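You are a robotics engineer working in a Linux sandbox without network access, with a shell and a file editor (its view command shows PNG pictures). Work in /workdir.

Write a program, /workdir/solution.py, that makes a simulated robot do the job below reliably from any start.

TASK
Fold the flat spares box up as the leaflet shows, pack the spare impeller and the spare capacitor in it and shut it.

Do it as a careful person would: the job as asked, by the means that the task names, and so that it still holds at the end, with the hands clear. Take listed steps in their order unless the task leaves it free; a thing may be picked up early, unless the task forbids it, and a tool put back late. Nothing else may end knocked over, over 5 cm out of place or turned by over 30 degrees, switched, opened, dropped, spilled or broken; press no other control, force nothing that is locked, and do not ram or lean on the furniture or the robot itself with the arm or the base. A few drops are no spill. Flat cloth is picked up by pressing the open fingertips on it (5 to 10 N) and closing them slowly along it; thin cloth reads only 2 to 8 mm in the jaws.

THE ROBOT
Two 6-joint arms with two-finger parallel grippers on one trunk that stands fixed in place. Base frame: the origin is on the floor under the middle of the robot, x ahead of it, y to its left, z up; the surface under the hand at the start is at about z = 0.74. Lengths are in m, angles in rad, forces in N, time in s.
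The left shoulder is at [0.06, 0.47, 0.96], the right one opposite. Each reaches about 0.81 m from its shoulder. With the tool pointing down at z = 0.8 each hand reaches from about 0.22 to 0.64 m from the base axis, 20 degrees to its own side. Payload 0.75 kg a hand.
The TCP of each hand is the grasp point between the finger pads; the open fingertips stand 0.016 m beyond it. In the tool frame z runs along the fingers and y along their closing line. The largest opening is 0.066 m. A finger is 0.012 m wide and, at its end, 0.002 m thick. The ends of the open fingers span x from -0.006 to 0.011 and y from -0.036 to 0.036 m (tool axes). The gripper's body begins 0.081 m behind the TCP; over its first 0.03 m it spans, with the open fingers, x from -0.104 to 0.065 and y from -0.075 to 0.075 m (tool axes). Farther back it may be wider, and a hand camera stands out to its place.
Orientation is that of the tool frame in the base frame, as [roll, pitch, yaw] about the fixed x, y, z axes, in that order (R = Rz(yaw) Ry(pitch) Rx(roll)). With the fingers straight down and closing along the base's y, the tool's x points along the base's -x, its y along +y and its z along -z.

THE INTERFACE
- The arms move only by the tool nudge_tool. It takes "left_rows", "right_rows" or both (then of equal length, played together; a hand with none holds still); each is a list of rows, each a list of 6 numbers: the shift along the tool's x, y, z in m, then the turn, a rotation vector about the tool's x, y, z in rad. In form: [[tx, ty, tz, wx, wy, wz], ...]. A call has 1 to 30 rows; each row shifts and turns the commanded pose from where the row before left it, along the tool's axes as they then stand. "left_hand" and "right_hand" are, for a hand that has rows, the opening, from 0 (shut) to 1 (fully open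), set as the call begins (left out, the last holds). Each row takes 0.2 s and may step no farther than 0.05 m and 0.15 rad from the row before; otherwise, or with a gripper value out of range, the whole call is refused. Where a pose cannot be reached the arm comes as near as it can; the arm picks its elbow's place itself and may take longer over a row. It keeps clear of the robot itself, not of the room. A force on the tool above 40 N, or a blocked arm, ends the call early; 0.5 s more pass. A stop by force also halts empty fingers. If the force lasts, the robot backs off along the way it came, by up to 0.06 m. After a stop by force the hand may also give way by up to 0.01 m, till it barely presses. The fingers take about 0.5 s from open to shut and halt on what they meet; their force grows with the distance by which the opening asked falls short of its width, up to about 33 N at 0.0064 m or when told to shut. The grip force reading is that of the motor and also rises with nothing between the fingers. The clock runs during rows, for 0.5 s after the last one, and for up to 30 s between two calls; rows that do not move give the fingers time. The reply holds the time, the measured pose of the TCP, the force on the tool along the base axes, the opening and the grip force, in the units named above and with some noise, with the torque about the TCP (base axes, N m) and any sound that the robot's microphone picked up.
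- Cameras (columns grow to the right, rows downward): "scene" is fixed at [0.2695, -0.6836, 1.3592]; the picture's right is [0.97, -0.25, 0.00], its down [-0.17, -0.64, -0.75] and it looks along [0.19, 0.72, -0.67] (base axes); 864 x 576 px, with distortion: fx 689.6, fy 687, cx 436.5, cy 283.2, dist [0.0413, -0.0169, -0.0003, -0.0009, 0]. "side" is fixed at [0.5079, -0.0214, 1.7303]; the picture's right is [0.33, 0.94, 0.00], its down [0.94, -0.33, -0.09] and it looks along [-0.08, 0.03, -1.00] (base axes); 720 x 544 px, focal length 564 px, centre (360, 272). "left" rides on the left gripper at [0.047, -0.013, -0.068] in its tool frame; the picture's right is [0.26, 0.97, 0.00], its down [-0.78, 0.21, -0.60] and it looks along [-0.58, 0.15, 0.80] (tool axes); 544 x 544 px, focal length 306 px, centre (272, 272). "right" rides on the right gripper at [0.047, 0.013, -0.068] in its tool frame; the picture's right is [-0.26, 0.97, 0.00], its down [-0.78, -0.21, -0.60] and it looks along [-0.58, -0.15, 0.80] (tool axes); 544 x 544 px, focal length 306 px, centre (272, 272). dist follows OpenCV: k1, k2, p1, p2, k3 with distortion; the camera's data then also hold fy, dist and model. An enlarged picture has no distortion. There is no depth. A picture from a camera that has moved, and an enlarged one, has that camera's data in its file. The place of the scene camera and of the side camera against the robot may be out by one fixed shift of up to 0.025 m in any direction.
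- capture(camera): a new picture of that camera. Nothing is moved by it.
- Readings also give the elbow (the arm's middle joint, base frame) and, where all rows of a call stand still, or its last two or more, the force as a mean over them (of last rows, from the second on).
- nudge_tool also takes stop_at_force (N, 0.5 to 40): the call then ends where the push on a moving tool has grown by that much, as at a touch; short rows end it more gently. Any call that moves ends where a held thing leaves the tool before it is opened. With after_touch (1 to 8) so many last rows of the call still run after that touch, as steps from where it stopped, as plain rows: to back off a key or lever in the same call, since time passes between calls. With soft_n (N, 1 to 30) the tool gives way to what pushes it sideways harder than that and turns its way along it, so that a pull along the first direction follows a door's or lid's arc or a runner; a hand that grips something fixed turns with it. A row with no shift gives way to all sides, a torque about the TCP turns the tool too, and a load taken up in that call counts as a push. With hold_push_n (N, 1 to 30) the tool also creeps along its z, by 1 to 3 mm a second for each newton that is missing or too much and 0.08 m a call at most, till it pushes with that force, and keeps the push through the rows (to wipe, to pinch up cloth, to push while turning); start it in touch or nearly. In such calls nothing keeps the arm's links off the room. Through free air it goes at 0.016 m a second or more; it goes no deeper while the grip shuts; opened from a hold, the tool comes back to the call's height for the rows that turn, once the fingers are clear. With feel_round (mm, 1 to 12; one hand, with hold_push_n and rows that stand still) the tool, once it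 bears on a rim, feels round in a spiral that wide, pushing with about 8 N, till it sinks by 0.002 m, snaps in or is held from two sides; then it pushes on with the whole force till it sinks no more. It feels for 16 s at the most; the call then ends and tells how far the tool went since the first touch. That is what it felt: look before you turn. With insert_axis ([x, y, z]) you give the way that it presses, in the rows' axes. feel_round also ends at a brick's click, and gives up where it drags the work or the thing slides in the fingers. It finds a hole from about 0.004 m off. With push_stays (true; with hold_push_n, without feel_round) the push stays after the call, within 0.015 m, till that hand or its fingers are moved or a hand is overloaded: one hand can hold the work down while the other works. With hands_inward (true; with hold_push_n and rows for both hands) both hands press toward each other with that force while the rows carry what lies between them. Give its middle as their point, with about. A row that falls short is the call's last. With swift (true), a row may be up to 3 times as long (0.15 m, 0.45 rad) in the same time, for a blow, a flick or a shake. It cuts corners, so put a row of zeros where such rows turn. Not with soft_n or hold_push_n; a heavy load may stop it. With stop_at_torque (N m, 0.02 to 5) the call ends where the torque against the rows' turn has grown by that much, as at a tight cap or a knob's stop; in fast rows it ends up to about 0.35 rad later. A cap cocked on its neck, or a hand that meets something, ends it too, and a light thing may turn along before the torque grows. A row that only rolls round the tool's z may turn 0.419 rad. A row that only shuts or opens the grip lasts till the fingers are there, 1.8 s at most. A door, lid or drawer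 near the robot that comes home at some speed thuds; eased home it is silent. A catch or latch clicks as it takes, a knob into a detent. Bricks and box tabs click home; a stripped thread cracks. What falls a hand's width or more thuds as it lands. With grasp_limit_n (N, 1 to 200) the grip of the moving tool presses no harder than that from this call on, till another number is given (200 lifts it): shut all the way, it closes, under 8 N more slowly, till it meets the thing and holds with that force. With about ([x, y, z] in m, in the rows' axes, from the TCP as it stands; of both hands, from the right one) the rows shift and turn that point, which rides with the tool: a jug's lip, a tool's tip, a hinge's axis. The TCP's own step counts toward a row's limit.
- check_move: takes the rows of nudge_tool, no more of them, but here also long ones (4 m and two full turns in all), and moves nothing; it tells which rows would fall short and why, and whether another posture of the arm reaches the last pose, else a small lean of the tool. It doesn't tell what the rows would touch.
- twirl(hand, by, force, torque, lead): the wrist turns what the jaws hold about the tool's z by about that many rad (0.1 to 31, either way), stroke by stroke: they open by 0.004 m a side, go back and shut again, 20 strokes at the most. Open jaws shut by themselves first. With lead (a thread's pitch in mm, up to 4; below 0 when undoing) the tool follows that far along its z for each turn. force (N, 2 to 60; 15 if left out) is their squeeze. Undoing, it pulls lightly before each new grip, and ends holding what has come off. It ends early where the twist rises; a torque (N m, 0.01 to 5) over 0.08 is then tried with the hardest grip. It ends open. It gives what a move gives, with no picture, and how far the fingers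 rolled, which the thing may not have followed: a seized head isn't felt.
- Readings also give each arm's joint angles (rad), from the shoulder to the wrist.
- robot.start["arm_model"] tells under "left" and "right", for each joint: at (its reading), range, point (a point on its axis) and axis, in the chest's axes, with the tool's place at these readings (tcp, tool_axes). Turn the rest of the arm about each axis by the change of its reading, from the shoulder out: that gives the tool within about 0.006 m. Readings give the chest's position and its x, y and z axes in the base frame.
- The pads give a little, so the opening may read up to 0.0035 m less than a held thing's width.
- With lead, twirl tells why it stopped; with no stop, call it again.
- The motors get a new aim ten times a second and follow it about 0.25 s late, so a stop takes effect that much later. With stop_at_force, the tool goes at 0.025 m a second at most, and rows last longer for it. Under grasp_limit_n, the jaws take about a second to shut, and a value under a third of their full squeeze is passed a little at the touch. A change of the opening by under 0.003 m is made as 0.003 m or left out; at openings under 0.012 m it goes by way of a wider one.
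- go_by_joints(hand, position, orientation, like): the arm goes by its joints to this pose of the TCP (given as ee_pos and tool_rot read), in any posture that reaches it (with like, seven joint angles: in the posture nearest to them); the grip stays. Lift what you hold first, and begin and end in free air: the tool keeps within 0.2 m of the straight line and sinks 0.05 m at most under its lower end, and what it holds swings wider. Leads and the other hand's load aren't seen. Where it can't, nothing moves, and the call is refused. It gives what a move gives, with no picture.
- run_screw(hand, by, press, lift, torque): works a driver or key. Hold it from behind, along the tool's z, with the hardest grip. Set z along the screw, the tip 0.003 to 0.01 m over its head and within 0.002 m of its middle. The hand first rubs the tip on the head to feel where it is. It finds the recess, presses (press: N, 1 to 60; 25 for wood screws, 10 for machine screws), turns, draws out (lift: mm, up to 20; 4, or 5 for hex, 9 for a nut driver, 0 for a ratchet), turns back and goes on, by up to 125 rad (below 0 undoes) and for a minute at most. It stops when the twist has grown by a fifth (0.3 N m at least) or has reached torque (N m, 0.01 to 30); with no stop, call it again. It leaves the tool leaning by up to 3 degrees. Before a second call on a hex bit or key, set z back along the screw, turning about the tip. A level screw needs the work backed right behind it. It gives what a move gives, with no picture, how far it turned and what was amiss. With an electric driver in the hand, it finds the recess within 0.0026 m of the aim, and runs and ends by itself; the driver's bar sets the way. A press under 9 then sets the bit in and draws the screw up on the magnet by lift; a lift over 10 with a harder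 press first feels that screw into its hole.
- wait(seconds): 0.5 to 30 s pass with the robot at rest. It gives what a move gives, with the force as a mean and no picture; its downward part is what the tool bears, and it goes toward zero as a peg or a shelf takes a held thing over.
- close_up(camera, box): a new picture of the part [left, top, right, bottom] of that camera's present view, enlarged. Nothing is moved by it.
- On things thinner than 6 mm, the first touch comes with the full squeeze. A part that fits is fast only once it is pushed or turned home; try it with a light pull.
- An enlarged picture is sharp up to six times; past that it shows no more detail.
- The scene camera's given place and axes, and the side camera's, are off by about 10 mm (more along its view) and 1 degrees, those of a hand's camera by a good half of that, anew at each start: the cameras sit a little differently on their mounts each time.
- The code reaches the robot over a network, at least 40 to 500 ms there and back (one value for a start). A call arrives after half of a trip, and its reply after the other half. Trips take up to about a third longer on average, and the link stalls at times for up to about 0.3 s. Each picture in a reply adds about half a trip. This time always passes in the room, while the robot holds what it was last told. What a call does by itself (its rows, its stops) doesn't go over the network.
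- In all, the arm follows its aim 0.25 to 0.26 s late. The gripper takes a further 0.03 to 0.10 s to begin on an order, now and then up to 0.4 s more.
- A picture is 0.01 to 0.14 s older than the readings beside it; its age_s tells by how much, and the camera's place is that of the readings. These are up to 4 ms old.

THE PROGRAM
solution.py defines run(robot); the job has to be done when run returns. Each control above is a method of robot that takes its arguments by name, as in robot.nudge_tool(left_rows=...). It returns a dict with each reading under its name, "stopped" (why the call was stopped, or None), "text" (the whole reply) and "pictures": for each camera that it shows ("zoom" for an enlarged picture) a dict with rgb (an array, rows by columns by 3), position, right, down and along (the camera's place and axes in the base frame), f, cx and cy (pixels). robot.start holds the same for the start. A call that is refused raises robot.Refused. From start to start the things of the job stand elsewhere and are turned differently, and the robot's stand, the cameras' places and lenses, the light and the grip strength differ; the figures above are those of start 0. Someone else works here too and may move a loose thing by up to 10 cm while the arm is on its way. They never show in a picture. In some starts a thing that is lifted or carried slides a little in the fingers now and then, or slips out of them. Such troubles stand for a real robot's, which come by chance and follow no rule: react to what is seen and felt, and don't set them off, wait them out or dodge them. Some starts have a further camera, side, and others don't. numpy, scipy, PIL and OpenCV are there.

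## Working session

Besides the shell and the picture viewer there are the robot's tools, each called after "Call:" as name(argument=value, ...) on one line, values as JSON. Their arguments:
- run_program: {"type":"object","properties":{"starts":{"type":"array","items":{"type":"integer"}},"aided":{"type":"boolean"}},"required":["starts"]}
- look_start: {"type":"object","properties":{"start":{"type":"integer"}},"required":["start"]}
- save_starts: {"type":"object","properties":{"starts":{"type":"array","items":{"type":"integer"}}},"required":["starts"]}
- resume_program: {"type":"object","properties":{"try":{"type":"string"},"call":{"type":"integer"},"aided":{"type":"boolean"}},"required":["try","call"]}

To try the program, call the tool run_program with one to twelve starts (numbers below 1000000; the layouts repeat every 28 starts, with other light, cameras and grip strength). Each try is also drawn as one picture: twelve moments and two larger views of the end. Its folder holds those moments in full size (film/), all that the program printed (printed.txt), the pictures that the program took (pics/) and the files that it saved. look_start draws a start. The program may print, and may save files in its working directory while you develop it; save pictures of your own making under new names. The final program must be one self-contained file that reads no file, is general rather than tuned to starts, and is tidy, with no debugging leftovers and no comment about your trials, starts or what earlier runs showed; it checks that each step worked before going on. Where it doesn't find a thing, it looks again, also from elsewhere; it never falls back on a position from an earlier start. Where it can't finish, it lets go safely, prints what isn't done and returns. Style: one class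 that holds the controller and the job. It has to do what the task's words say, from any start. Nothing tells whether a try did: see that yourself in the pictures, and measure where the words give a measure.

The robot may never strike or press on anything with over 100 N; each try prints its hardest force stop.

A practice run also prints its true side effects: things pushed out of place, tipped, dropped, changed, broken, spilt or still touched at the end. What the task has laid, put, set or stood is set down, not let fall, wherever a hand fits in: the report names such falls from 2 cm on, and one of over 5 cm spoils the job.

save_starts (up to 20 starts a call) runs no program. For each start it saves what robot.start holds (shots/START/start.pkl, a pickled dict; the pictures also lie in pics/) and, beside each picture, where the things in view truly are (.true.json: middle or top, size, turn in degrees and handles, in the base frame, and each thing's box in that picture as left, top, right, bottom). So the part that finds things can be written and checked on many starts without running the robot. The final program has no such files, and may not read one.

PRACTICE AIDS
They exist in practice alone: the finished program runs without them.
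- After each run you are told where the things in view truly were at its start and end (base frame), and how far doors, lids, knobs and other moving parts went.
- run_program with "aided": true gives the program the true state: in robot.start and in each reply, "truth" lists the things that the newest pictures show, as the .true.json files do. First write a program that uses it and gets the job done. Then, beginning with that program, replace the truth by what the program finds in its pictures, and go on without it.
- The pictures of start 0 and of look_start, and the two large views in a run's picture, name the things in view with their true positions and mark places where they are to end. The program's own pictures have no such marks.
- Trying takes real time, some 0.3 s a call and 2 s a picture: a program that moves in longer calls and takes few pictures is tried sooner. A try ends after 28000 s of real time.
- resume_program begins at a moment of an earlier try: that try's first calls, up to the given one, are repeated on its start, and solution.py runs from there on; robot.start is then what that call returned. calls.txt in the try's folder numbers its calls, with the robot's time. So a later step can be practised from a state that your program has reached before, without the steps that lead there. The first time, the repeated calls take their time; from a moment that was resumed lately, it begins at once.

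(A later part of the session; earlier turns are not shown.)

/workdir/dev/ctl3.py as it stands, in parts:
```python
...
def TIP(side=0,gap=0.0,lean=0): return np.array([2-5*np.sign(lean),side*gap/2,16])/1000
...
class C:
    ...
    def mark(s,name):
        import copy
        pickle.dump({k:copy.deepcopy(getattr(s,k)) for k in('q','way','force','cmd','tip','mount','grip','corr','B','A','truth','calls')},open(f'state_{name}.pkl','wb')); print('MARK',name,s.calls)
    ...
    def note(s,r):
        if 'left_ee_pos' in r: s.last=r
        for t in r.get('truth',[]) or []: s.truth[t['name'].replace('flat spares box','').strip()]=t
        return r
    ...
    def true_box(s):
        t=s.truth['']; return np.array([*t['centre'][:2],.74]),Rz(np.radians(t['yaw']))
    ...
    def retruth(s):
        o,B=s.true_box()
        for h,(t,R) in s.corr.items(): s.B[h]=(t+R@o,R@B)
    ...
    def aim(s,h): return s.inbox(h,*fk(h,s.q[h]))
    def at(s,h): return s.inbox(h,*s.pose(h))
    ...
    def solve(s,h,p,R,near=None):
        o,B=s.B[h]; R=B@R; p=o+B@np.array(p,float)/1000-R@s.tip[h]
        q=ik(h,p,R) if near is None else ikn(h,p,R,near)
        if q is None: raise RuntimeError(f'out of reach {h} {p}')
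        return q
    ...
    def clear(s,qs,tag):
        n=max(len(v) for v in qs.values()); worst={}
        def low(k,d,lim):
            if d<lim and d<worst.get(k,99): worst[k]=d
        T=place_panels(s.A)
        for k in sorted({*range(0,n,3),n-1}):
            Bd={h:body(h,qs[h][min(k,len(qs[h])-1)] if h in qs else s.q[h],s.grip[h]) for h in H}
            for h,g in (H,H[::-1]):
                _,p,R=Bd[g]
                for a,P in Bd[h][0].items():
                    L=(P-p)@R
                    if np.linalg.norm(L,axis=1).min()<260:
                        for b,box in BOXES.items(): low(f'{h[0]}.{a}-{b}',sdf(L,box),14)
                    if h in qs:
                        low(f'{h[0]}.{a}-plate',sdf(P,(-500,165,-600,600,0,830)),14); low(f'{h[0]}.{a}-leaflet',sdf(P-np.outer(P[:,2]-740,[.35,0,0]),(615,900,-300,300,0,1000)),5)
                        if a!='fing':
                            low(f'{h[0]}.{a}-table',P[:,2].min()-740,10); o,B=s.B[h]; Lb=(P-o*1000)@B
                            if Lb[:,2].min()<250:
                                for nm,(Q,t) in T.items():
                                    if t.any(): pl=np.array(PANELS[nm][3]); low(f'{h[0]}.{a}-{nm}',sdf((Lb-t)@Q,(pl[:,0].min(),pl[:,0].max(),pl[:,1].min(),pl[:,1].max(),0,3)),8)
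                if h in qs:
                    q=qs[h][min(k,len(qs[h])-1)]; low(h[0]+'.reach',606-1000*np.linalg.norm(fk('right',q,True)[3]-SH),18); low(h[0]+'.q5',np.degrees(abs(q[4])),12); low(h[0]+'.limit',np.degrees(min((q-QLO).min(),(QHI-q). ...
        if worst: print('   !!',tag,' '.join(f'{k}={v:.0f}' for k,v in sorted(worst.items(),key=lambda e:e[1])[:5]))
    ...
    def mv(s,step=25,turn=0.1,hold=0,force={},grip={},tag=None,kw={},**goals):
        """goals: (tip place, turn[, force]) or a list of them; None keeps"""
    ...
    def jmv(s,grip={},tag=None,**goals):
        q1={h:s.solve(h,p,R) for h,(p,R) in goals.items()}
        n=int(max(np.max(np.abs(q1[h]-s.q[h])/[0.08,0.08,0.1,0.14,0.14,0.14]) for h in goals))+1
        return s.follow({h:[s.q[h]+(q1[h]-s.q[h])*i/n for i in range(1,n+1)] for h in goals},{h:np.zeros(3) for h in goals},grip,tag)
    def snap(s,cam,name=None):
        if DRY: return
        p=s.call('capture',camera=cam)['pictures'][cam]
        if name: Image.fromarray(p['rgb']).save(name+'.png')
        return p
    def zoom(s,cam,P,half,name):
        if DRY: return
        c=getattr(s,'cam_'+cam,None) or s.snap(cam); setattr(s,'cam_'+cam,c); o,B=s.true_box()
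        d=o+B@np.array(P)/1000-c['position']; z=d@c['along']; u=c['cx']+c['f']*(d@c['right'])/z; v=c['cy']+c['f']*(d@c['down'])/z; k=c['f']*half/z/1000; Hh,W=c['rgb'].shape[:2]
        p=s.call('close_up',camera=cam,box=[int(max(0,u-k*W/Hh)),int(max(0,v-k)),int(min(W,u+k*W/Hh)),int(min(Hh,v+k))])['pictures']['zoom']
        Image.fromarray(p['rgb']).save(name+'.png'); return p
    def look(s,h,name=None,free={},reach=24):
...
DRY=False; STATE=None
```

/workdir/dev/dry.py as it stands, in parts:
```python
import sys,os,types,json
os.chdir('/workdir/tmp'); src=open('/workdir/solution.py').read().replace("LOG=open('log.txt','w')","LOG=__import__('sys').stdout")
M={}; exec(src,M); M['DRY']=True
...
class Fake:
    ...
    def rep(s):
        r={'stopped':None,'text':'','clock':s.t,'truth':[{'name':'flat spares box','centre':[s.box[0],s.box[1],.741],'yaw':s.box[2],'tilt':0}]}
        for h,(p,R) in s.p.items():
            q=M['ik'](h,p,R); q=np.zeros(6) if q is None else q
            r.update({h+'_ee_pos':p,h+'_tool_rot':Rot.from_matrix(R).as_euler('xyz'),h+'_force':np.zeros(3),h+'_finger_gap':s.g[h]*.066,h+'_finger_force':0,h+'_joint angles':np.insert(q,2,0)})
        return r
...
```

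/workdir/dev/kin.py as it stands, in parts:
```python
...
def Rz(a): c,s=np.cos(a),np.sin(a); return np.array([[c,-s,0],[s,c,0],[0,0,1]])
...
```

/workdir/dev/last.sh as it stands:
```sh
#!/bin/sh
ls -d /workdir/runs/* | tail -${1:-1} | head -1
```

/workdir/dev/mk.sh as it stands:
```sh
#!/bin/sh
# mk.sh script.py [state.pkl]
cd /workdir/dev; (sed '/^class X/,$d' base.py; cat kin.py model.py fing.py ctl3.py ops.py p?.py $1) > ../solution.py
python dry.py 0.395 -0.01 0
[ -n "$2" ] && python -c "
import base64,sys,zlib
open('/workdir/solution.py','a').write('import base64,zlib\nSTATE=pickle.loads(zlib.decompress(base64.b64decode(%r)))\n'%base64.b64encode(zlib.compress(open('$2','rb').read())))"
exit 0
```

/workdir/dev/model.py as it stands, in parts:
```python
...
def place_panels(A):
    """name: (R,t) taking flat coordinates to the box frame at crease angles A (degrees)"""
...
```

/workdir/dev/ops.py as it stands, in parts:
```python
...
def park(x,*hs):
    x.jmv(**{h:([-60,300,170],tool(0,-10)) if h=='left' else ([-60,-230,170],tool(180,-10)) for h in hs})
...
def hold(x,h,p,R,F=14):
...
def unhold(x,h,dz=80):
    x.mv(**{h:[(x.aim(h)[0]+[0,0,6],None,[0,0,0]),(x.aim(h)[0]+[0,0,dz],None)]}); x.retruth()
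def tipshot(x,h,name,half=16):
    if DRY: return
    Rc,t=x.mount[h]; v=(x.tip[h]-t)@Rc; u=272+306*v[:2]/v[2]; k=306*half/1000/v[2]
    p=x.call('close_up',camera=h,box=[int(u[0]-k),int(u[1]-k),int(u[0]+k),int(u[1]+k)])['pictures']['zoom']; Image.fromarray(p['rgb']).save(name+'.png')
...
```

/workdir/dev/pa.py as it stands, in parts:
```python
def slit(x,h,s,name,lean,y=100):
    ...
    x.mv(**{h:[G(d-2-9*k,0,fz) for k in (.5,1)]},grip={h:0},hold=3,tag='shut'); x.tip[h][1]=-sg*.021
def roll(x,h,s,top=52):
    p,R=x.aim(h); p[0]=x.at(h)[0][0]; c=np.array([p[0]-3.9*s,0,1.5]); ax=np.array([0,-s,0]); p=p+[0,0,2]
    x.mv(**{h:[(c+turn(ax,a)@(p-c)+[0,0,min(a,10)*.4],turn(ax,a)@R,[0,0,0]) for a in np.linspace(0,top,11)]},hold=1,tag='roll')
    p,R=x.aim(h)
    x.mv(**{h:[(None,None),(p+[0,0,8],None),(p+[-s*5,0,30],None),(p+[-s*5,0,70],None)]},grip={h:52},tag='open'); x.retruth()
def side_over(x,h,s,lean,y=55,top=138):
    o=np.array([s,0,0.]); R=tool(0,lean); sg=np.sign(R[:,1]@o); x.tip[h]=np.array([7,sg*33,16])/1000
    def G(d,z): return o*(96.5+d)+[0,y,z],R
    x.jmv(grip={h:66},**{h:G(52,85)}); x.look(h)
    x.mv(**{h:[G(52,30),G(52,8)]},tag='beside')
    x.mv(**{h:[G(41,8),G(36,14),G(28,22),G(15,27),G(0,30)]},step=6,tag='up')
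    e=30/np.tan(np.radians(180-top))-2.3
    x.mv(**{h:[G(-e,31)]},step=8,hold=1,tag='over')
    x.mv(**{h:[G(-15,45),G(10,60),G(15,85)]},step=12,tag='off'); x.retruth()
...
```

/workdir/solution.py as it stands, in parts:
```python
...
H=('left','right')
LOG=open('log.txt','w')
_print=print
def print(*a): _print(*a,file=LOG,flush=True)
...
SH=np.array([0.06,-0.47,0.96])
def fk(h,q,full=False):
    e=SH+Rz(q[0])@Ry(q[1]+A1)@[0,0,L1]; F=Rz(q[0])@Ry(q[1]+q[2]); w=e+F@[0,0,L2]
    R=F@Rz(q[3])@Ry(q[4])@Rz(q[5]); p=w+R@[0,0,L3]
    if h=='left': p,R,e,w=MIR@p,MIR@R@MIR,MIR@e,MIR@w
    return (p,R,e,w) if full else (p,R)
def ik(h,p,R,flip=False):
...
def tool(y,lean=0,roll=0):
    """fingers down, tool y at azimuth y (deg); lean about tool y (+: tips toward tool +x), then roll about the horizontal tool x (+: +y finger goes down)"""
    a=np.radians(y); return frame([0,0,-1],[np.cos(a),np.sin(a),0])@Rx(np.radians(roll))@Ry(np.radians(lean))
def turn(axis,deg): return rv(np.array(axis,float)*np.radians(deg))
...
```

Call:
run_program(starts=[5], aided=true)

```text
start 5: the program crashed; ended at 73 s after 46 calls; force stops 0; side effects: sp box is still touched; sp box right back ear is still touched; picture: runs/033_start5/film.png
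truly, at the start (base frame, m): flat spares box middle [0.387, -0.017, 0.741], turned -14.0 degrees; spare impeller middle [0.534, -0.287, 0.752], turned -124.0 degrees; flat spares box inside top [0.387, -0.015, 0.743], turned -14.0 degrees; spare capacitor middle [0.41, 0.456, 0.752], turned 113.0 degrees; flat spares box inner wall middle [0.349, -0.166, 0.741], turned to 0.0 degrees (shut 90.0, open 0.0); flat spares box wall top middle [0.355, -0.14, 0.741], turned to -0.0 degrees (shut 90.0, open 0.0); flat spares box front wall middle [0.362, -0.114, 0.741], turned to -0.0 degrees (shut 90.0, open 0.0); flat spares box right front ear middle [0.478, -0.146, 0.741], turned to -0.0 degrees (shut 90.0, open 0.0); flat spares box left front ear middle [0.245, -0.087, 0.741], turned to -0.0 degrees (shut 90.0, open 0.0); flat spares box right side middle [0.503, -0.047, 0.741], turned to 0.0 degrees (shut 90.0, open 0.0); flat spares box left lid wing middle [0.329, 0.202, 0.741], turned to 0.0 degrees (shut 90.0, open 0.0); flat spares box left back ear middle [0.295, 0.109, 0.741], turned to 0.0 degrees (shut 90.0, open 0.0); flat spares box lid middle [0.435, 0.172, 0.741], turned to 0.0 degrees (shut 90.0, open 0.0); flat spares box left side middle [0.27, 0.012, 0.741], turned to 0.0 degrees (shut 90.0, open 0.0); flat spares box back wall middle [0.411, 0.08, 0.741], turned to -0.0 degrees (shut 90.0, open 0.0); flat spares box lid flap middle [0.457, 0.26, 0.741], turned to 0.0 degrees (shut 90.0, open 0.0)
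truly, at the end (base frame, m): flat spares box middle [0.407, -0.006, 0.742], turned -4.0 degrees; spare impeller middle [0.534, -0.287, 0.752], turned -124.0 degrees; flat spares box inside top [0.407, -0.004, 0.743], turned -4.0 degrees; spare capacitor middle [0.41, 0.456, 0.752], turned 113.0 degrees; flat spares box right back ear middle [0.527, 0.086, 0.757], turned to 4.7 degrees (shut 90.0, open 0.0); flat spares box front wall middle [0.4, -0.106, 0.742], turned to 0.3 degrees (shut 90.0, open 0.0); flat spares box wall top middle [0.398, -0.133, 0.742], turned to 0.2 degrees (shut 90.0, open 0.0); flat spares box inner wall middle [0.397, -0.159, 0.742], turned to 0.0 degrees (shut 90.0, open 0.0); flat spares box right lid wing middle [0.529, 0.185, 0.742], turned to 0.2 degrees (shut 90.0, open 0.0); flat spares box right side middle [0.522, -0.013, 0.755], turned to 35.8 degrees (shut 90.0, open 0.0); flat spares box back wall middle [0.413, 0.094, 0.742], turned to -0.0 degrees (shut 90.0, open 0.0); flat spares box left front ear middle [0.291, -0.101, 0.761], turned to 0.4 degrees (shut 90.0, open 0.0); flat spares box left side middle [0.298, 0.001, 0.761], turned to 57.5 degrees (shut 90.0, open 0.0); flat spares box right front ear middle [0.515, -0.116, 0.755], turned to 0.5 degrees (shut 90.0, open 0.0); flat spares box lid middle [0.419, 0.189, 0.742], turned to -0.0 degrees (shut 90.0, open 0.0); flat spares box left back ear middle [0.304, 0.101, 0.761], turned to -0.2 degrees (shut 90.0, open 0.0)
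truly, parts that move: flat spares box inner wall turns from 90 (shut) to 0 (open) degrees: 0 at the start, 0 to 0 on the way, 0 at the end; flat spares box wall top turns from 90 (shut) to 0 (open) degrees: -0 at the start, -0 to 0.2 on the way, 0.2 at the end; flat spares box front wall turns from 90 (shut) to 0 (open) degrees: -0 at the start, -0 to 0.6 on the way, 0.3 at the end; flat spares box right front ear turns from 90 (shut) to 0 (open) degrees: -0 at the start, -0 to 0.5 on the way, 0.5 at the end; flat spares box left front ear turns from 90 (shut) to 0 (open) degrees: -0 at the start, -0 to 0.4 on the way, 0.4 at the end; flat spares box right side turns from 90 (shut) to 0 (open) degrees: 0 at the start, 0 to 35.8 on the way, 35.8 at the end; flat spares box left lid wing turns from 90 (shut) to 0 (open) degrees: 0 at the start, 0 to 0.3 on the way, 0.3 at the end; flat spares box left back ear turns from 90 (shut) to 0 (open) degrees: 0 at the start, -0.2 to 8.7 on the way, -0.2 at the end
short
```

```bash
cd /workdir; d=$(dev/last.sh); cat $d/log.txt
```

```text
  look l 4 134 0.81 [ 0  1 -1] [0 0 3]
  look r 5 130 0.82 [-2  1  0] [-1 -2  2]
press l -2,192,3 e -2,2,0 F -3,2,16 g 0.0/25 |  @[387, -17, 741] -14 0
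press r -1,-92,4 e -1,-2,1 F 0,-5,18 g 0.0/26 |  
up l -56,194,73 e 0,0,0 F -1,1,-6 g 0.0/25 |  @[404, -4, 742] -3 0
up r 38,-74,72 e -1,0,-1 F -1,-2,-5 g 0.0/26 |  
press l -1,191,3 e -1,1,0 F -2,2,16 g 0.0/24 |  
press r -1,-92,6 e -1,-2,3 F -5,-7,19 g 0.0/26 |  
up l -26,180,74 e 0,0,1 F -1,0,-5 g 0.0/25 |  @[397, -9, 742] -2 0
up r -6,-99,73 e -1,0,0 F -1,-1,-5 g 0.0/26 |  
MARK placed 15
  look r 18 69 0.78 [2 3 0] [0 0 0]
  look l 22 114 0.83 [-4  6 -1] [ 0  0 -1]
  look l 24 125 0.86 [ 0  0 -1] [0 0 0]
land l -93,97,3 e 1,-3,0 F -3,2,7 g 60.3/0 |  @[398, -7, 741] -2 0
pr l -93,97,3 e 1,-3,0 F -1,2,12 g 60.1/0 |  
slide l -107,101,0 e 2,1,-1 F 13,-6,2 g 60.9/2 |  @[395, -5, 741] 0 0
relax l -106,101,0 e -1,1,0 F -10,12,19 g 59.6/0 |  
shut l -101,101,0 e -5,1,0 F -14,13,20 g 40.5/33 |  @[394, -3, 741] 2 0
roll l -106,101,6 e 2,1,-3 F -10,8,3 g 40.5/33 | rear-=9 side-=50 @[394, -3, 742] 1 0
open l -102,101,78 e 0,1,-1 F 9,-7,-5 g 52.4/0 | rear-=-0 side-=22 @[394, -3, 741] 1 0
  look l 33 84 0.91 [-4 -1  1] [0 0 0]
beside l -149,55,9 e 0,0,1 F 1,-3,4 g 66.0/0 |  
up l -104,53,30 e -7,-2,0 F -11,8,5 g 66.0/0 | side-=71 @[403, -6, 741] -1 0
over l -75,53,28 e -9,-2,-3 F -13,8,2 g 66.0/1 | side-=116 
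off l -113,55,84 e -1,0,-1 F 4,-7,-4 g 66.0/0 | side-=58 @[404, -6, 741] -1 0
  look l 39 89 0.87 [  2 -10   4] [0 0 1]
  look l 41 95 0.88 [ 2  0 -1] [0 0 0]
land l 93,101,4 e -1,1,1 F -10,7,12 g 60.1/0 |  
slide l 106,101,2 e -3,1,1 F -20,8,6 g 59.8/0 |  @[406, -6, 741] -3 0
relax l 106,101,1 e 2,1,1 F 17,-9,-1 g 59.6/0 |  
shut l 99,103,1 e 3,3,1 F 17,-8,0 g 40.3/33 |  @[407, -6, 741] -4 0
roll l 105,102,5 e -1,2,-4 F 5,-5,-9 g 40.3/33 | side+=36 rear+=5 @[407, -6, 742] -4 0
   TEXT ["left hand out of reach, approached as far as the arm can: row 9 (row 9: the arm can't take that pose from this posture; short by 0.003 m and 0.07 rad)"]
```

```bash
cd /workdir/dev; cat > lib.py <<'E'
import os,sys
os.chdir('/workdir/tmp'); exec(open('/workdir/solution.py').read().replace("LOG=open('log.txt','w')","LOG=__import__('sys').stdout").split('import base64')[0])
E
cat > t1.py <<'E'
exec(open('/workdir/dev/lib.py').read())
for xc,yc in((.395,-.01),(.407,-.006),(.36,-.01),(.38,.03)):
  for lean in (10,0,-10,-20,-30,-40):
    out=[];near=None
    for a in range(0,53,13):
        Q=turn([0,-1,0],a); R=Q@tool(0,lean); p=np.array([xc+.0965,yc+.1,.745])+Q@[.025,0,0]-R@[.007,0,.016]
        q=ik('left',p,R)
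        out.append('   --   ' if q is None else f'{np.degrees(q[4]):4.0f}/{1000*np.linalg.norm(fk("right",q,True)[3]-SH):.0f}')
    print(xc,yc,lean,*out)
E
python t1.py
```

```text
0.395 -0.01 10    --      75/589   60/558   52/531   53/513
0.395 -0.01 0   81/598   59/562   44/528   37/500   40/480
0.395 -0.01 -10   65/575   46/537   30/502   23/472   30/451
0.395 -0.01 -20   55/553   35/515   17/480   10/450   25/429
0.395 -0.01 -30   48/535   30/498   13/464    9/435   27/414
0.395 -0.01 -40   46/521   31/487   21/455   22/428   33/409
0.407 -0.006 10    --      77/594   60/562   52/535   52/516
0.407 -0.006 0   87/605   60/568   45/534   37/505   40/484
0.407 -0.006 -10   68/582   47/544   31/508   22/478   29/456
0.407 -0.006 -20   57/561   37/523   18/487    9/456   24/434
0.407 -0.006 -30   50/543   32/506   14/472    8/442   25/420
0.407 -0.006 -40   47/529   33/495   22/463   21/436   33/415
0.36 -0.01 10   88/598   68/565   57/535   52/511   54/494
0.36 -0.01 0   71/572   54/537   42/505   37/479   42/461
0.36 -0.01 -10   58/547   41/511   27/477   24/450   33/430
0.36 -0.01 -20   48/525   30/488   13/454   12/426   29/406
0.36 -0.01 -30   42/506   25/470    9/437   13/409   31/390
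0.36 -0.01 -40   41/490   28/457   20/427   24/401   37/382
0.38 0.03 10   81/585   64/550   52/518   47/491   50/472
0.38 0.03 0   68/562   50/524   37/489   33/460   39/439
0.38 0.03 -10   57/539   39/500   23/464   19/433   31/411
0.38 0.03 -20   49/519   30/480   12/443   10/412   29/390
0.38 0.03 -30   45/502   27/464   12/429   15/399   32/377
0.38 0.03 -40   44/489   32/455   24/422   27/394   39/374
```

```bash
cd /workdir/dev; python - <<'E'
s=open('ctl3.py').read()
s=s.replace("np.degrees(abs(q[4])),12)","np.degrees(abs(q[4])),19)").replace("range(0,n,3),n-1","range(0,n,2),n-1")
s=s.replace("        q1={h:s.solve(h,p,R) for h,(p,R) in goals.items()}\n","        q1={h:s.solve(h,p,R) for h,(p,R) in goals.items()}\n")
open('ctl3.py','w').write(s)
s=open('pa.py').read()
s=s[:s.index('def side_over')]+'''def side_over(x,h,s,lean,y=55):
    o=np.array([s,0,0.]); R=tool(0,lean); sg=np.sign(R[:,1]@o); x.tip[h]=np.array([7,sg*33,16])/1000
    def G(d,z): return o*(96.5+d)+[0,y,z],R
    x.jmv(grip={h:66},**{h:G(52,85)}); x.look(h)
    x.mv(**{h:[G(52,30),G(52,6)]})
    x.mv(**{h:[G(44,6),G(39,14),G(32,22),G(23,28),G(12,30),G(0,30)]},step=6,tag='up')
    x.mv(**{h:[G(-22,31),G(-31,27),G(-33,22)]},step=8,hold=1,tag='over')
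    x.mv(**{h:[G(-22,40),G(10,60),G(15,85)]},step=12,tag='off'); x.retruth()
def shift(x,h,goal,gain=1.15):
    o,B=x.true_box(); t=B.T@(np.array([*goal,.74])-o)*1000; t[2]=0
    x.mv(step=8,**{h:(x.aim(h)[0]+gain*t,None)},tag='shift'); x.retruth()
def sides(x):
    hold(x,'right',(0,-50),tool(0,30),F=14)
    for s in (-1,1):
        slit(x,'left',s,'a',-10); roll(x,'left',s); side_over(x,'left',s,-20)
        if s<0: shift(x,'right',(.365,-.03))
    unhold(x,'right')
'''
open('pa.py','w').write(s)
E
cat > pb.py <<'E'
X_,Y_=np.array([1.,0,0]),np.array([0,1.,0])
def ear(x,h,s,e,top=160,r=36,z=35):
    """e: -1 front, +1 back"""
    c=np.array([96.5*s,73.3*e,z]); x.tip[h]=TIP(); sg=s*e; v=Y_*e*r
    def G(a,R0,dz=0): Q=turn(UP,sg*a); return c+Q@v+[0,0,dz],Q@R0
    def room(R0):
        q=x.solve(h,*G(0,R0)); a=q[5]
        for k in range(20,top+1,20): q=x.solve(h,*G(k,R0),q)
        return max(abs(a),abs(q[5]))
    R0=min((tool(0),tool(180)),key=room); out=X_*s*6
    x.jmv(grip={h:44},**{h:(G(0,R0,50)[0]+out,R0)}); x.look(h)
    x.mv(**{h:(G(0,R0)[0]+out,R0)})
    x.mv(**{h:G(0,R0)},grip={h:0},hold=3,tag='pinch')
    x.mv(**{h:[G(a,R0) for a in np.linspace(0,top,21)[1:]]},turn=.145,hold=1,tag='twist')
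    x.mv(**{h:[G(a,R0) for a in np.linspace(top,92,10)[1:]]},turn=.145)
    x.mv(**{h:[G(92,R0),G(92,R0,3),G(92,R0,25),G(92,R0,55)]},grip={h:26},tag='free'); x.retruth()
def front_ears(x):
    hold(x,'left',(0,170),tool(0,-15),F=8)
    for s in (-1,1): ear(x,'right',s,-1)
    unhold(x,'left')
def inner_start(x):
    L,h='left','right'; x.tip[L]=TIP(); x.tip[h]=TIP(); RL=turn(Y_,-10)@tool(0,-20); P=np.array([-101,50,28.])
    R=turn(X_,50)@tool(90); E=np.array([0,-175.6,33]); T=E+R[:,2]*22
    x.jmv(grip={L:44,h:60},**{L:(P+[-5,0,55],RL),h:(T+[0,-45,40],R)}); x.look(L); x.look(h)
    x.mv(**{L:(P,RL)}); x.mv(**{L:(P,RL)},grip={L:0},hold=3,tag='pinch')
    x.mv(**{L:(P+[0,0,48],RL),h:(T+[0,-45,12],R)},step=10,tag='lift'); x.snap(h,'lifted')
    x.mv(**{h:(T+[0,0,12],R)},step=10); x.snap(h,'under')
    x.mv(**{h:(T+[0,0,12],R)},grip={h:0},hold=3,tag='bite')
    x.mv(**{L:(P,RL)},step=10,tag='down'); x.mv(**{L:[(P,RL),(P+[0,0,5],RL),(P+[0,0,60],RL),(P+[60,110,90],RL)]},grip={L:40})
    def G(a):
        T=place_panels({n:a/3 for n in('front','top','inner')})['inner']; return T[0]@[0,-153.6,1.45]+T[1],turn(X_,90-a)@tool(90)
    x.mv(**{h:[G(a) for a in range(60,126,13)]},hold=1,tag='curl'); x.snap(h,'curl')
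    x.mv(**{h:[G(a) for a in range(112,60,-13)]})
    p,R=x.aim(h); x.mv(**{h:[(p,R),(p-R[:,2]*8,R),(p-R[:,2]*45,R)]},grip={h:36},tag='free'); x.retruth()
E
cat > e22.py <<'E'
def run(robot):
    x=C(robot,STATE)
    sides(x); x.mark('sides')
    if DRY: x.A={'side+':75,'side-':75}; x.B={h:(np.array([.365,-.03,.74]),np.eye(3)) for h in H}; x.corr={}
    front_ears(x); x.mark('ears')
    inner_start(x); x.mark('inner')
E
./mk.sh e22.py ../runs/033_start5/state_placed.pkl
```

```text
   !! relax l.rail-plate=13
   !! slide l.limit=4 l.reach=17
   !! relax l.limit=2 l.reach=11
   !! shut l.limit=3 l.reach=15
   !! roll l.limit=3 l.reach=14
MARK sides 33
MARK ears 49
   !! call 50 l.rail-plate=12
   !! pinch l.rail-plate=12
   !! down l.rail-plate=12
   !! call 56 l.rail-plate=12
MARK inner 60
time 129
```

```bash
cd /workdir/dev; python - <<'E'
s=open('pa.py').read()
s=s.replace("tag='shift'); x.retruth()","tag='shift')\n    if DRY: x.r.box=(*goal,0); x.note(x.r.rep())\n    x.retruth()")
open('pa.py','w').write(s)
E
sed -i "s/; x.B={h:(np.array(\[.365,-.03,.74\]),np.eye(3)) for h in H}; x.corr={}//" e22.py; ./mk.sh e22.py ../runs/033_start5/state_placed.pkl
```

```text
   !! relax l.rail-plate=13
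MARK sides 33
MARK ears 49
   !! call 50 l.rail-plate=12
   !! pinch l.rail-plate=12
   !! down l.rail-plate=12
   !! call 56 l.rail-plate=12
MARK inner 60
time 129
```

Call:
resume_program(try="033_start5", call=15, aided=true)

```text
start 5: the program ran to its end; ended at 154 s after 77 calls; force stops 0; side effects: none; picture: runs/034_start5/film.png
truly, at the start (base frame, m): flat spares box middle [0.387, -0.017, 0.741], turned -14.0 degrees; spare impeller middle [0.534, -0.287, 0.752], turned -124.0 degrees; flat spares box inside top [0.387, -0.015, 0.743], turned -14.0 degrees; spare capacitor middle [0.41, 0.456, 0.752], turned 113.0 degrees; flat spares box inner wall middle [0.349, -0.166, 0.741], turned to 0.0 degrees (shut 90.0, open 0.0); flat spares box wall top middle [0.355, -0.14, 0.741], turned to -0.0 degrees (shut 90.0, open 0.0); flat spares box front wall middle [0.362, -0.114, 0.741], turned to -0.0 degrees (shut 90.0, open 0.0); flat spares box right front ear middle [0.478, -0.146, 0.741], turned to -0.0 degrees (shut 90.0, open 0.0); flat spares box left front ear middle [0.245, -0.087, 0.741], turned to -0.0 degrees (shut 90.0, open 0.0); flat spares box right side middle [0.503, -0.047, 0.741], turned to 0.0 degrees (shut 90.0, open 0.0); flat spares box left lid wing middle [0.329, 0.202, 0.741], turned to 0.0 degrees (shut 90.0, open 0.0); flat spares box left back ear middle [0.295, 0.109, 0.741], turned to 0.0 degrees (shut 90.0, open 0.0); flat spares box lid middle [0.435, 0.172, 0.741], turned to 0.0 degrees (shut 90.0, open 0.0); flat spares box left side middle [0.27, 0.012, 0.741], turned to 0.0 degrees (shut 90.0, open 0.0); flat spares box back wall middle [0.411, 0.08, 0.741], turned to -0.0 degrees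 (shut 90.0, open 0.0); flat spares box lid flap middle [0.457, 0.26, 0.741], turned to 0.0 degrees (shut 90.0, open 0.0)
truly, at the end (base frame, m): flat spares box middle [0.377, -0.024, 0.742], turned -3.0 degrees; spare impeller middle [0.534, -0.287, 0.752], turned -124.0 degrees; flat spares box inside top [0.377, -0.022, 0.743], turned -3.0 degrees; spare capacitor middle [0.41, 0.456, 0.752], turned 113.0 degrees; flat spares box inner wall middle [0.368, -0.169, 0.761], turned to 46.1 degrees (shut 90.0, open 0.0); flat spares box wall top middle [0.369, -0.151, 0.742], turned to 3.9 degrees (shut 90.0, open 0.0); flat spares box front wall middle [0.371, -0.124, 0.742], turned to 0.7 degrees (shut 90.0, open 0.0); flat spares box left back ear middle [0.278, 0.082, 0.763], turned to -0.8 degrees (shut 90.0, open 0.0); flat spares box left front ear middle [0.295, -0.097, 0.774], turned to 81.4 degrees (shut 90.0, open 0.0); flat spares box lid middle [0.389, 0.171, 0.742], turned to -0.0 degrees (shut 90.0, open 0.0); flat spares box back wall middle [0.383, 0.076, 0.742], turned to -0.0 degrees (shut 90.0, open 0.0); flat spares box left lid wing middle [0.279, 0.181, 0.742], turned to 0.2 degrees (shut 90.0, open 0.0); flat spares box right front ear middle [0.49, -0.134, 0.743], turned to 1.1 degrees (shut 90.0, open 0.0); flat spares box lid flap middle [0.394, 0.261, 0.742], turned to 0.1 degrees (shut 90.0, open 0.0); flat spares box left side middle [0.272, -0.018, 0.764], turned to 69.5 degrees (shut 90.0, open 0.0); flat spares box right lid wing middle [0.498, 0.167, 0.742], turned to 1.3 degrees (shut 90.0, open 0.0)
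truly, parts that move: flat spares box inner wall turns from 90 (shut) to 0 (open) degrees: 0 at the start, 0 to 90.9 on the way, 46.1 at the end; flat spares box wall top turns from 90 (shut) to 0 (open) degrees: -0 at the start, -0 to 15.2 on the way, 3.9 at the end; flat spares box front wall turns from 90 (shut) to 0 (open) degrees: -0 at the start, -4.2 to 11.4 on the way, 0.7 at the end; flat spares box right front ear turns from 90 (shut) to 0 (open) degrees: -0 at the start, -0 to 2.7 on the way, 1.1 at the end; flat spares box left front ear turns from 90 (shut) to 0 (open) degrees: -0 at the start, -3.6 to 158.1 on the way, 81.4 at the end; flat spares box right side turns from 90 (shut) to 0 (open) degrees: 0 at the start, 0 to 2.6 on the way, 1.3 at the end; flat spares box left lid wing turns from 90 (shut) to 0 (open) degrees: 0 at the start, 0 to 0.2 on the way, 0.2 at the end; flat spares box left back ear turns from 90 (shut) to 0 (open) degrees: 0 at the start, -3.6 to 13 on the way, -0.8 at the end
```

```bash
cd /workdir; d=$(dev/last.sh); cat $d/log.txt
```

```text
  look r 18 67 0.77 [2 3 0] [ 0  0 -1]
  look l 22 118 0.84 [-5  6 -1] [ 0  0 -1]
  look l 24 121 0.86 [ 0  0 -1] [0 0 0]
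land l -94,97,3 e 0,-3,0 F -4,5,8 g 60.3/0 |  @[398, -7, 741] -2 0
pr l -94,97,3 e 0,-3,0 F -5,4,10 g 60.1/0 |  
slide l -109,100,1 e 0,0,0 F 10,-6,2 g 61.2/2 |  @[394, -4, 741] 1 0
relax l -108,99,0 e -1,-1,0 F -10,9,16 g 59.6/0 |  
shut l -103,100,0 e -5,0,0 F -11,11,18 g 40.7/33 |  @[393, -3, 741] 3 0
roll l -107,101,7 e 3,1,-2 F -8,7,3 g 40.7/32 | rear-=13 side-=49 @[394, -3, 742] 3 0
open l -104,101,79 e 1,1,0 F 10,-9,-4 g 51.7/0 | rear-=-1 side-=21 @[394, -3, 741] 3 0
  look l 33 82 0.91 [-3 -2  2] [0 1 1]
up l -102,53,31 e -6,-2,1 F -10,7,4 g 66.0/1 | side-=80 @[397, -4, 741] 2 0
over l -71,54,23 e -8,-1,1 F -13,12,9 g 66.0/1 | ear-=-4 rear-=-4 side-=137 @[399, -4, 741] 1 0
off l -113,58,82 e -2,3,-3 F 0,1,-5 g 65.6/0 | ear-=-1 rear-=-1 side-=69 
shift r -42,-84,5 e 2,0,2 F 8,7,0 g 65.8/0 |  @[371, -28, 741] -2 0
  look l 40 99 0.88 [  3 -11   3] [ 0  0 -1]
  look l 42 107 0.86 [1 1 0] [0 0 0]
land l 93,101,4 e -1,1,1 F -8,6,11 g 60.1/2 |  @[369, -29, 741] -2 0
slide l 107,97,4 e -2,-3,3 F -19,7,8 g 60.3/2 |  @[376, -30, 741] -5 0
relax l 107,98,4 e 2,-2,4 F 17,-12,-1 g 59.4/0 |  @[375, -30, 741] -5 0
shut l 100,101,4 e 3,1,4 F 15,-10,0 g 0.0/26 |  @[375, -29, 741] -4 0
roll l 107,101,8 e 0,1,-1 F 2,-1,4 g 0.0/26 |  
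open l 101,99,78 e -1,-1,-1 F 5,-6,-5 g 52.4/0 |  
  look l 50 83 0.83 [-3  1 -3] [0 0 0]
up l 96,55,31 e 0,0,1 F 12,-9,-4 g 66.0/0 |  
over l 62,54,21 e -1,-1,-1 F 3,-2,4 g 66.0/0 |  
off l 111,56,87 e 0,1,2 F -2,0,-6 g 66.0/0 |  @[374, -29, 741] -4 0
MARK sides 55
  look l 57 150 0.8 [9 6 3] [ 0  0 -1]
hold l -2,170,4 e -2,0,1 F -8,5,9 g 65.6/0 |  @[374, -30, 742] -5 0
hold l -1,170,4 e -1,0,1 F -3,2,10 g 65.6/0 |  
  look r 63 37 0.93 [-2  7  7] [1 0 0]
pinch r -96,-109,34 e 0,0,-1 F -3,-9,3 g 1.8/33 | ear-=1 side-=90 @[372, -31, 742] -5 0
twist r -83,-37,36 e 1,3,1 F -2,-4,0 g 1.8/33 | ear-=158 lid=1 back=-1 @[372, -35, 743] -4 0
free r -61,-73,90 e 0,-1,0 F -1,0,-5 g 25.7/0 | ear-=82 lid=0 side-=70 back=-0 @[372, -35, 742] -4 0
  look r 70 126 0.8 [  2 -12 -11] [-2  1  1]
pinch r 96,-107,33 e 0,2,-2 F 10,9,-3 g 0.0/26 |  
twist r 84,-40,32 e 0,-1,-3 F -11,-12,2 g 0.0/26 |  
free r 59,-71,89 e -1,1,-1 F -1,-1,-5 g 26.0/0 |  
MARK ears 76
  look l 78 75 0.94 [-9  6  1] [0 1 1]
  look r 79 123 0.95 [-14   3  -4] [0 0 0]
pinch l -98,47,30 e 3,-3,2 F -2,5,3 g 1.8/33 | side-=79 @[378, -35, 741] -4 0
lift l -100,50,75 e 1,0,-1 F -1,1,-6 g 1.8/33 | side-=69 back=-1 @[372, -31, 769] -4 11
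lift r 1,-203,31 e 1,0,0 F -5,-1,5 g 60.1/0 |  
bite r 3,-155,30 e 3,4,-1 F -4,1,6 g 5.5/33 | inner=20 top=13 front=-4 ear+=3 side+=3 @[372, -30, 769] -3 11
down l -102,46,33 e -1,-4,5 F 1,-5,5 g 1.8/33 | inner=18 top=11 front=9 ear+=1 side+=1 side-=79 @[373, -34, 743] -4 1
curl r -2,-98,56 e -2,1,-3 F -8,-15,1 g 2.0/33 | inner=91 top=15 front=11 lid=2 side-=70 back=3 @[383, -20, 752] -5 5
free r -2,-145,88 e -2,-1,-3 F 6,6,-4 g 35.9/0 | inner=46 top=4 front=1 lid=-0 back=-0 wing+=1 @[377, -24, 742] -3 0
MARK inner 92
```

```bash
cd /workdir/dev; python - <<'E'
s=open('pa.py').read()
s='''def slit(x,h,s,lean,y=100,g=42.6):
    o=np.array([s,0,0.]); R0=tool(0,lean); sg=np.sign(R0[:,1]@o); ax=np.array([0,s,0.])
    x.tip[h]=np.array([7,sg*g/2,16])/1000
    def G(d,z,r=8,f=None): return o*(142.3+d)+[0,y,z],turn(ax,r)@R0,f
    x.jmv(grip={h:g},**{h:G(6,80)[:2]}); x.look(h)
    x.mv(**{h:G(6,22)}); x.look(h,reach=0)
    x.mv(**{h:[G(6,8),G(5,0,f=[0,0,-3])]},step=4,tag='land')
    x.mv(**{h:[G(2,0,f=-o*4-3*UP),G(-4,0,f=-o*5-4*UP)]},step=2,tag='nudge'); tipshot(x,h,f'n{s+1}',45)
    d=x.at(h)[0]@o-142.3
    x.mv(**{h:[G(d,0,r,-o*2-7*UP) for r in(8,6,4,2,0,-1)]},hold=1,tag='level'); tipshot(x,h,f'n{s+2}',45)
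    x.mv(**{h:G(d,0,0,-7*UP)},grip={h:0},hold=3,tag='shut'); x.tip[h][1]=-sg*.021
def carry(x,h,goal):
    o,B=x.true_box(); t=B.T@(np.array([*goal[:2],.74])-o)*1000; t[2]=0; a=-np.arctan2(B[1,0],B[0,0]); p,R=x.aim(h)
    x.mv(**{h:[(p+[0,0,2],R,[0,0,0])]+[(t*k+Rz(a*k)@p+[0,0,2],Rz(a*k)@R) for k in(.25,.5,.75,1)]},step=12,turn=.06,tag='carry')
    if DRY: x.r.box=(*goal,0); x.note(x.r.rep())
    x.retruth()
'''+s[s.index('def roll'):s.index('def shift')]+'''def sides(x):
    slit(x,'left',1,-12); carry(x,'left',(.42,-.02)); roll(x,'left',1)
    slit(x,'left',-1,-10); carry(x,'left',(.39,-.035)); roll(x,'left',-1)
    park(x,'left'); hold(x,'right',(0,-50),tool(0,30),F=14)
    for s in (-1,1): side_over(x,'left',s,-20)
    unhold(x,'right')
'''
s=s.replace("p,R=x.aim(h); p[0]=x.at(h)[0][0]; c=np.array([p[0]-3.9*s,0,1.5]); ax=np.array([0,-s,0]); p=p+[0,0,2]","p,R=x.aim(h); c=np.array([p[0]-3.9*s,0,1.5]); ax=np.array([0,-s,0])").replace("min(a,10)*.4]","min(a,10)*.2]")
open('pa.py','w').write(s)
s=open('pb.py').read()
s=s[:s.index("    x.mv(**{L:(P,RL)},step=10,tag='down')")]+'''    x.mv(**{L:(P,RL),h:wall(8,32)},step=10,tag='down'); x.mv(**{L:[(P,RL),(P+[0,0,5],RL),(P+[0,0,60],RL),(P+[60,60,90],RL)]},grip={L:40}); x.retruth()
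    hold(x,L,(0,55),tool(180,30),F=10)
    x.mv(**{h:[wall(f,u) for f,u in((20,30),(35,28),(50,26),(65,24),(80,22),(88,20))]},hold=1,tag='raise')
    x.mv(**{h:[wall(f,u) for f,u in((75,35),(60,55),(50,72),(45,88))]},hold=1,tag='curl')
    x.mv(**{h:[wall(f,u) for f,u in((45,70),(44,48))]},tag='back')
    p,R=x.aim(h); x.mv(**{h:[(p,R),(p-R[:,2]*8,R),(p-R[:,2]*40,R)]},grip={h:42},tag='free'); x.retruth()
def wall(f,u,r=23,z=1.45):
    t=min(u/3,10+max(0,u-45)*.45); T=place_panels({'front':f,'top':t,'inner':u-t})['inner']
    return T[0]@[0,-130.4-r,z]+T[1],turn(X_,90-f-u)@tool(90)
def roll_over(x):
    h='right'; x.tip[h]=np.array([2,22,16])/1000
    def G(y,z,t): return np.array([0,y,z]),turn(X_,t)@tool(90)
    x.mv(**{h:[G(-125,110,10),G(-150,105,25),G(-145,66,25)]},grip={h:42}); x.look(h,'behind')
    x.mv(**{h:[G(-122,66,25),G(-100,77,25),G(-78,80,25),G(-56,77,25)]},step=8,tag='up90'); x.zoom('scene',(0,-70,30),110,'s1')
    x.mv(**{h:[G(-47,67,25),G(-44,56,25)]},step=6,tag='flat'); x.zoom('scene',(0,-70,30),110,'s2')
    x.mv(**{h:[G(-44,44,15),G(-44,32,5),G(-44,24,0)]},step=6,tag='down'); x.zoom('scene',(0,-70,30),110,'s3')
    x.tip[h]=TIP()
    x.mv(**{h:[G(-69,24,0),G(-73,24,0)]},grip={h:0},hold=4,tag='squeeze'); x.zoom('scene',(0,-70,30),110,'s4')
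    x.mv(**{h:[G(-73,24,0),G(-73,26,0),G(-73,90,0)]},grip={h:40},tag='free'); x.zoom('scene',(0,-70,30),110,'s5')
'''
open('pb.py','w').write(s)
E
cat > e23.py <<'E'
def run(robot):
    x=C(robot,STATE)
    sides(x); x.mark('sides')
    if DRY: x.A={'side+':72,'side-':72}
    front_ears(x); x.mark('ears')
    inner_start(x); x.mark('inner')
    roll_over(x); x.mark('front')
E
./mk.sh e23.py ../runs/033_start5/state_placed.pkl
```

```text
   !! call 2 l.reach=2 l.limit=3
   !! call 3 l.limit=1 l.reach=5
   !! land l.limit=-0 l.reach=7
   !! nudge l.limit=0 l.reach=9
   !! level l.limit=3 l.reach=15
   !! carry l.limit=3 l.reach=13
   !! roll l.limit=3 l.reach=13
   !! call 29 l.reach=14
   !! call 30 l.limit=5 l.reach=16
MARK sides 35
MARK ears 51
   !! curl l.cam-rail=-5 r.rail-cam=-2 r.limit=4 l.cam-motor=13 r.reach=17
   !! back r.rail-cam=-3 l.cam-rail=-2
MARK inner 67
MARK front 73
time 159
```

```bash
cd /workdir/dev; python - <<'E'
s=open('pa.py').read()
s=s.replace("""    slit(x,'left',1,-12); carry(x,'left',(.42,-.02)); roll(x,'left',1)
    slit(x,'left',-1,-10); carry(x,'left',(.39,-.035)); roll(x,'left',-1)
""","""    slit(x,'left',1,-22); roll(x,'left',1,-10,(.415,-.01))
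    slit(x,'left',-1,-10); roll(x,'left',-1,-10,(.385,-.03))
""")
s=s.replace("def roll(x,h,s,top=52):","def roll(x,h,s,lean,goal,top=52):").replace("turn(ax,a)@R,[0,0,0]) for a in np.linspace(0,top,11)]},hold=1,tag='roll')","turn(ax,a)@(R if a<3 else tool(0,lean)),[0,0,0]) for a in np.linspace(0,top,11)]},hold=1,tag='roll'); carry(x,h,goal)")
s=s.replace("ax=np.array([0,-s,0])","ax=np.array([0,-s,0]); p=p+[0,0,2]")
s=s.replace("[(p+[0,0,2],R,[0,0,0])]+[(t*k+Rz(a*k)@p+[0,0,2],","[(t*k+Rz(a*k)@p,")
open('pa.py','w').write(s)
s=open('pb.py').read()
s=s.replace("hold(x,L,(0,55),tool(180,30),F=10)","hold(x,L,(0,64),tool(180,35),F=10)").replace("(50,72),(45,88)","(48,72),(40,88)").replace("(45,70),(44,48)","(42,70),(42,48)")
open('pb.py','w').write(s)
E
./mk.sh e23.py ../runs/033_start5/state_placed.pkl
```

```text
MARK sides 35
MARK ears 51
MARK inner 67
MARK front 73
time 158
```

Call:
resume_program(try="033_start5", call=15, aided=true)

```text
start 5: the program crashed; ended at 121 s after 61 calls; force stops 0; side effects: sp box lid is still touched; sp box right front ear is still touched; picture: runs/035_start5/film.png
truly, at the start (base frame, m): flat spares box middle [0.387, -0.017, 0.741], turned -14.0 degrees; spare impeller middle [0.534, -0.287, 0.752], turned -124.0 degrees; flat spares box inside top [0.387, -0.015, 0.743], turned -14.0 degrees; spare capacitor middle [0.41, 0.456, 0.752], turned 113.0 degrees; flat spares box inner wall middle [0.349, -0.166, 0.741], turned to 0.0 degrees (shut 90.0, open 0.0); flat spares box wall top middle [0.355, -0.14, 0.741], turned to -0.0 degrees (shut 90.0, open 0.0); flat spares box front wall middle [0.362, -0.114, 0.741], turned to -0.0 degrees (shut 90.0, open 0.0); flat spares box right front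 ear middle [0.478, -0.146, 0.741], turned to -0.0 degrees (shut 90.0, open 0.0); flat spares box left front ear middle [0.245, -0.087, 0.741], turned to -0.0 degrees (shut 90.0, open 0.0); flat spares box right side middle [0.503, -0.047, 0.741], turned to 0.0 degrees (shut 90.0, open 0.0); flat spares box left lid wing middle [0.329, 0.202, 0.741], turned to 0.0 degrees (shut 90.0, open 0.0); flat spares box left back ear middle [0.295, 0.109, 0.741], turned to 0.0 degrees (shut 90.0, open 0.0); flat spares box lid middle [0.435, 0.172, 0.741], turned to 0.0 degrees (shut 90.0, open 0.0); flat spares box left side middle [0.27, 0.012, 0.741], turned to 0.0 degrees (shut 90.0, open 0.0); flat spares box back wall middle [0.411, 0.08, 0.741], turned to -0.0 degrees (shut 90.0, open 0.0); flat spares box lid flap middle [0.457, 0.26, 0.741], turned to 0.0 degrees (shut 90.0, open 0.0)
truly, at the end (base frame, m): flat spares box middle [0.405, -0.001, 0.742], turned 4.0 degrees; spare impeller middle [0.534, -0.287, 0.752], turned -124.0 degrees; flat spares box inside top [0.405, 0.001, 0.743], turned 4.0 degrees; spare capacitor middle [0.41, 0.456, 0.752], turned 113.0 degrees; flat spares box right front ear middle [0.509, -0.096, 0.765], turned to -0.0 degrees (shut 90.0, open 0.0); flat spares box lid middle [0.39, 0.194, 0.741], turned to 0.6 degrees (shut 90.0, open 0.0); flat spares box back wall middle [0.398, 0.099, 0.742], turned to -0.6 degrees (shut 90.0, open 0.0); flat spares box right side middle [0.501, 0.006, 0.766], turned to 89.9 degrees (shut 90.0, open 0.0); flat spares box front wall middle [0.413, -0.101, 0.742], turned to 0.2 degrees (shut 90.0, open 0.0); flat spares box wall top middle [0.415, -0.128, 0.742], turned to 0.2 degrees (shut 90.0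, open 0.0); flat spares box left lid wing middle [0.281, 0.188, 0.742], turned to 0.5 degrees (shut 90.0, open 0.0); flat spares box right lid wing middle [0.5, 0.205, 0.742], turned to 0.8 degrees (shut 90.0, open 0.0); flat spares box inner wall middle [0.417, -0.154, 0.742], turned to 0.0 degrees (shut 90.0, open 0.0); flat spares box right back ear middle [0.494, 0.106, 0.765], turned to -1.0 degrees (shut 90.0, open 0.0); flat spares box lid flap middle [0.384, 0.284, 0.741], turned to 0.0 degrees (shut 90.0, open 0.0); flat spares box left back ear middle [0.278, 0.089, 0.742], turned to 0.3 degrees (shut 90.0, open 0.0)
truly, parts that move: flat spares box inner wall turns from 90 (shut) to 0 (open) degrees: 0 at the start, 0 to 0 on the way, 0 at the end; flat spares box wall top turns from 90 (shut) to 0 (open) degrees: -0 at the start, -0 to 0.2 on the way, 0.2 at the end; flat spares box front wall turns from 90 (shut) to 0 (open) degrees: -0 at the start, -0 to 0.2 on the way, 0.2 at the end; flat spares box right front ear turns from 90 (shut) to 0 (open) degrees: -0 at the start, -1 to 0.1 on the way, -0 at the end; flat spares box left front ear turns from 90 (shut) to 0 (open) degrees: -0 at the start, -0 to 0.3 on the way, 0.3 at the end; flat spares box right side turns from 90 (shut) to 0 (open) degrees: 0 at the start, -0.8 to 134.6 on the way, 89.9 at the end; flat spares box left lid wing turns from 90 (shut) to 0 (open) degrees: 0 at the start, 0 to 0.5 on the way, 0.5 at the end; flat spares box left back ear turns from 90 (shut) to 0 (open) degrees: 0 at the start, 0 to 0.6 on the way, 0.3 at the end
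Traceback (most recent call last):
  File "solution.py", line 506, in run
    front_ears(x); x.mark('ears')
    ~~~~~~~~~~^^^
  File "solution.py", line 473, in front_ears
    for s in (-1,1): ear(x,'right',s,-1)
                     ~~~^^^^^^^^^^^^^^^^
  File "solution.py", line 468, in ear
    x.mv(**{h:[G(a,R0) for a in np.linspace(0,top,21)[1:]]},turn=.145,hold=1,tag='twist')
    ~~~~^^^^^^^^^^^^^^^^^^^^^^^^^^^^^^^^^^^^^^^^^^^^^^^^^^^^^^^^^^^^^^^^^^^^^^^^^^^^^^^^^
  File "solution.py", line 352, in mv
    near[h]=s.solve(h,p+(p1-p)*i/n,R@rv(w*i/n),near[h]); qs[h].append(near[h]); fs[h].append(f+(f1-f)*i/n)
            ~~~~~~~^^^^^^^^^^^^^^^^^^^^^^^^^^^^^^^^^^^^
  File "solution.py", line 272, in solve
    q=ik(h,p,R) if near is None else ikn(h,p,R,near)
                                     ~~~^^^^^^^^^^^^
  File "solution.py", line 216, in ikn
    if q is None: raise RuntimeError(f'out of reach {h} {p}')
                  ^^^^^^^^^^^^^^^^^^^^^^^^^^^^^^^^^^^^^^^^^^^
RuntimeError: out of reach right [ 0.4866 -0.04    0.7927]
```

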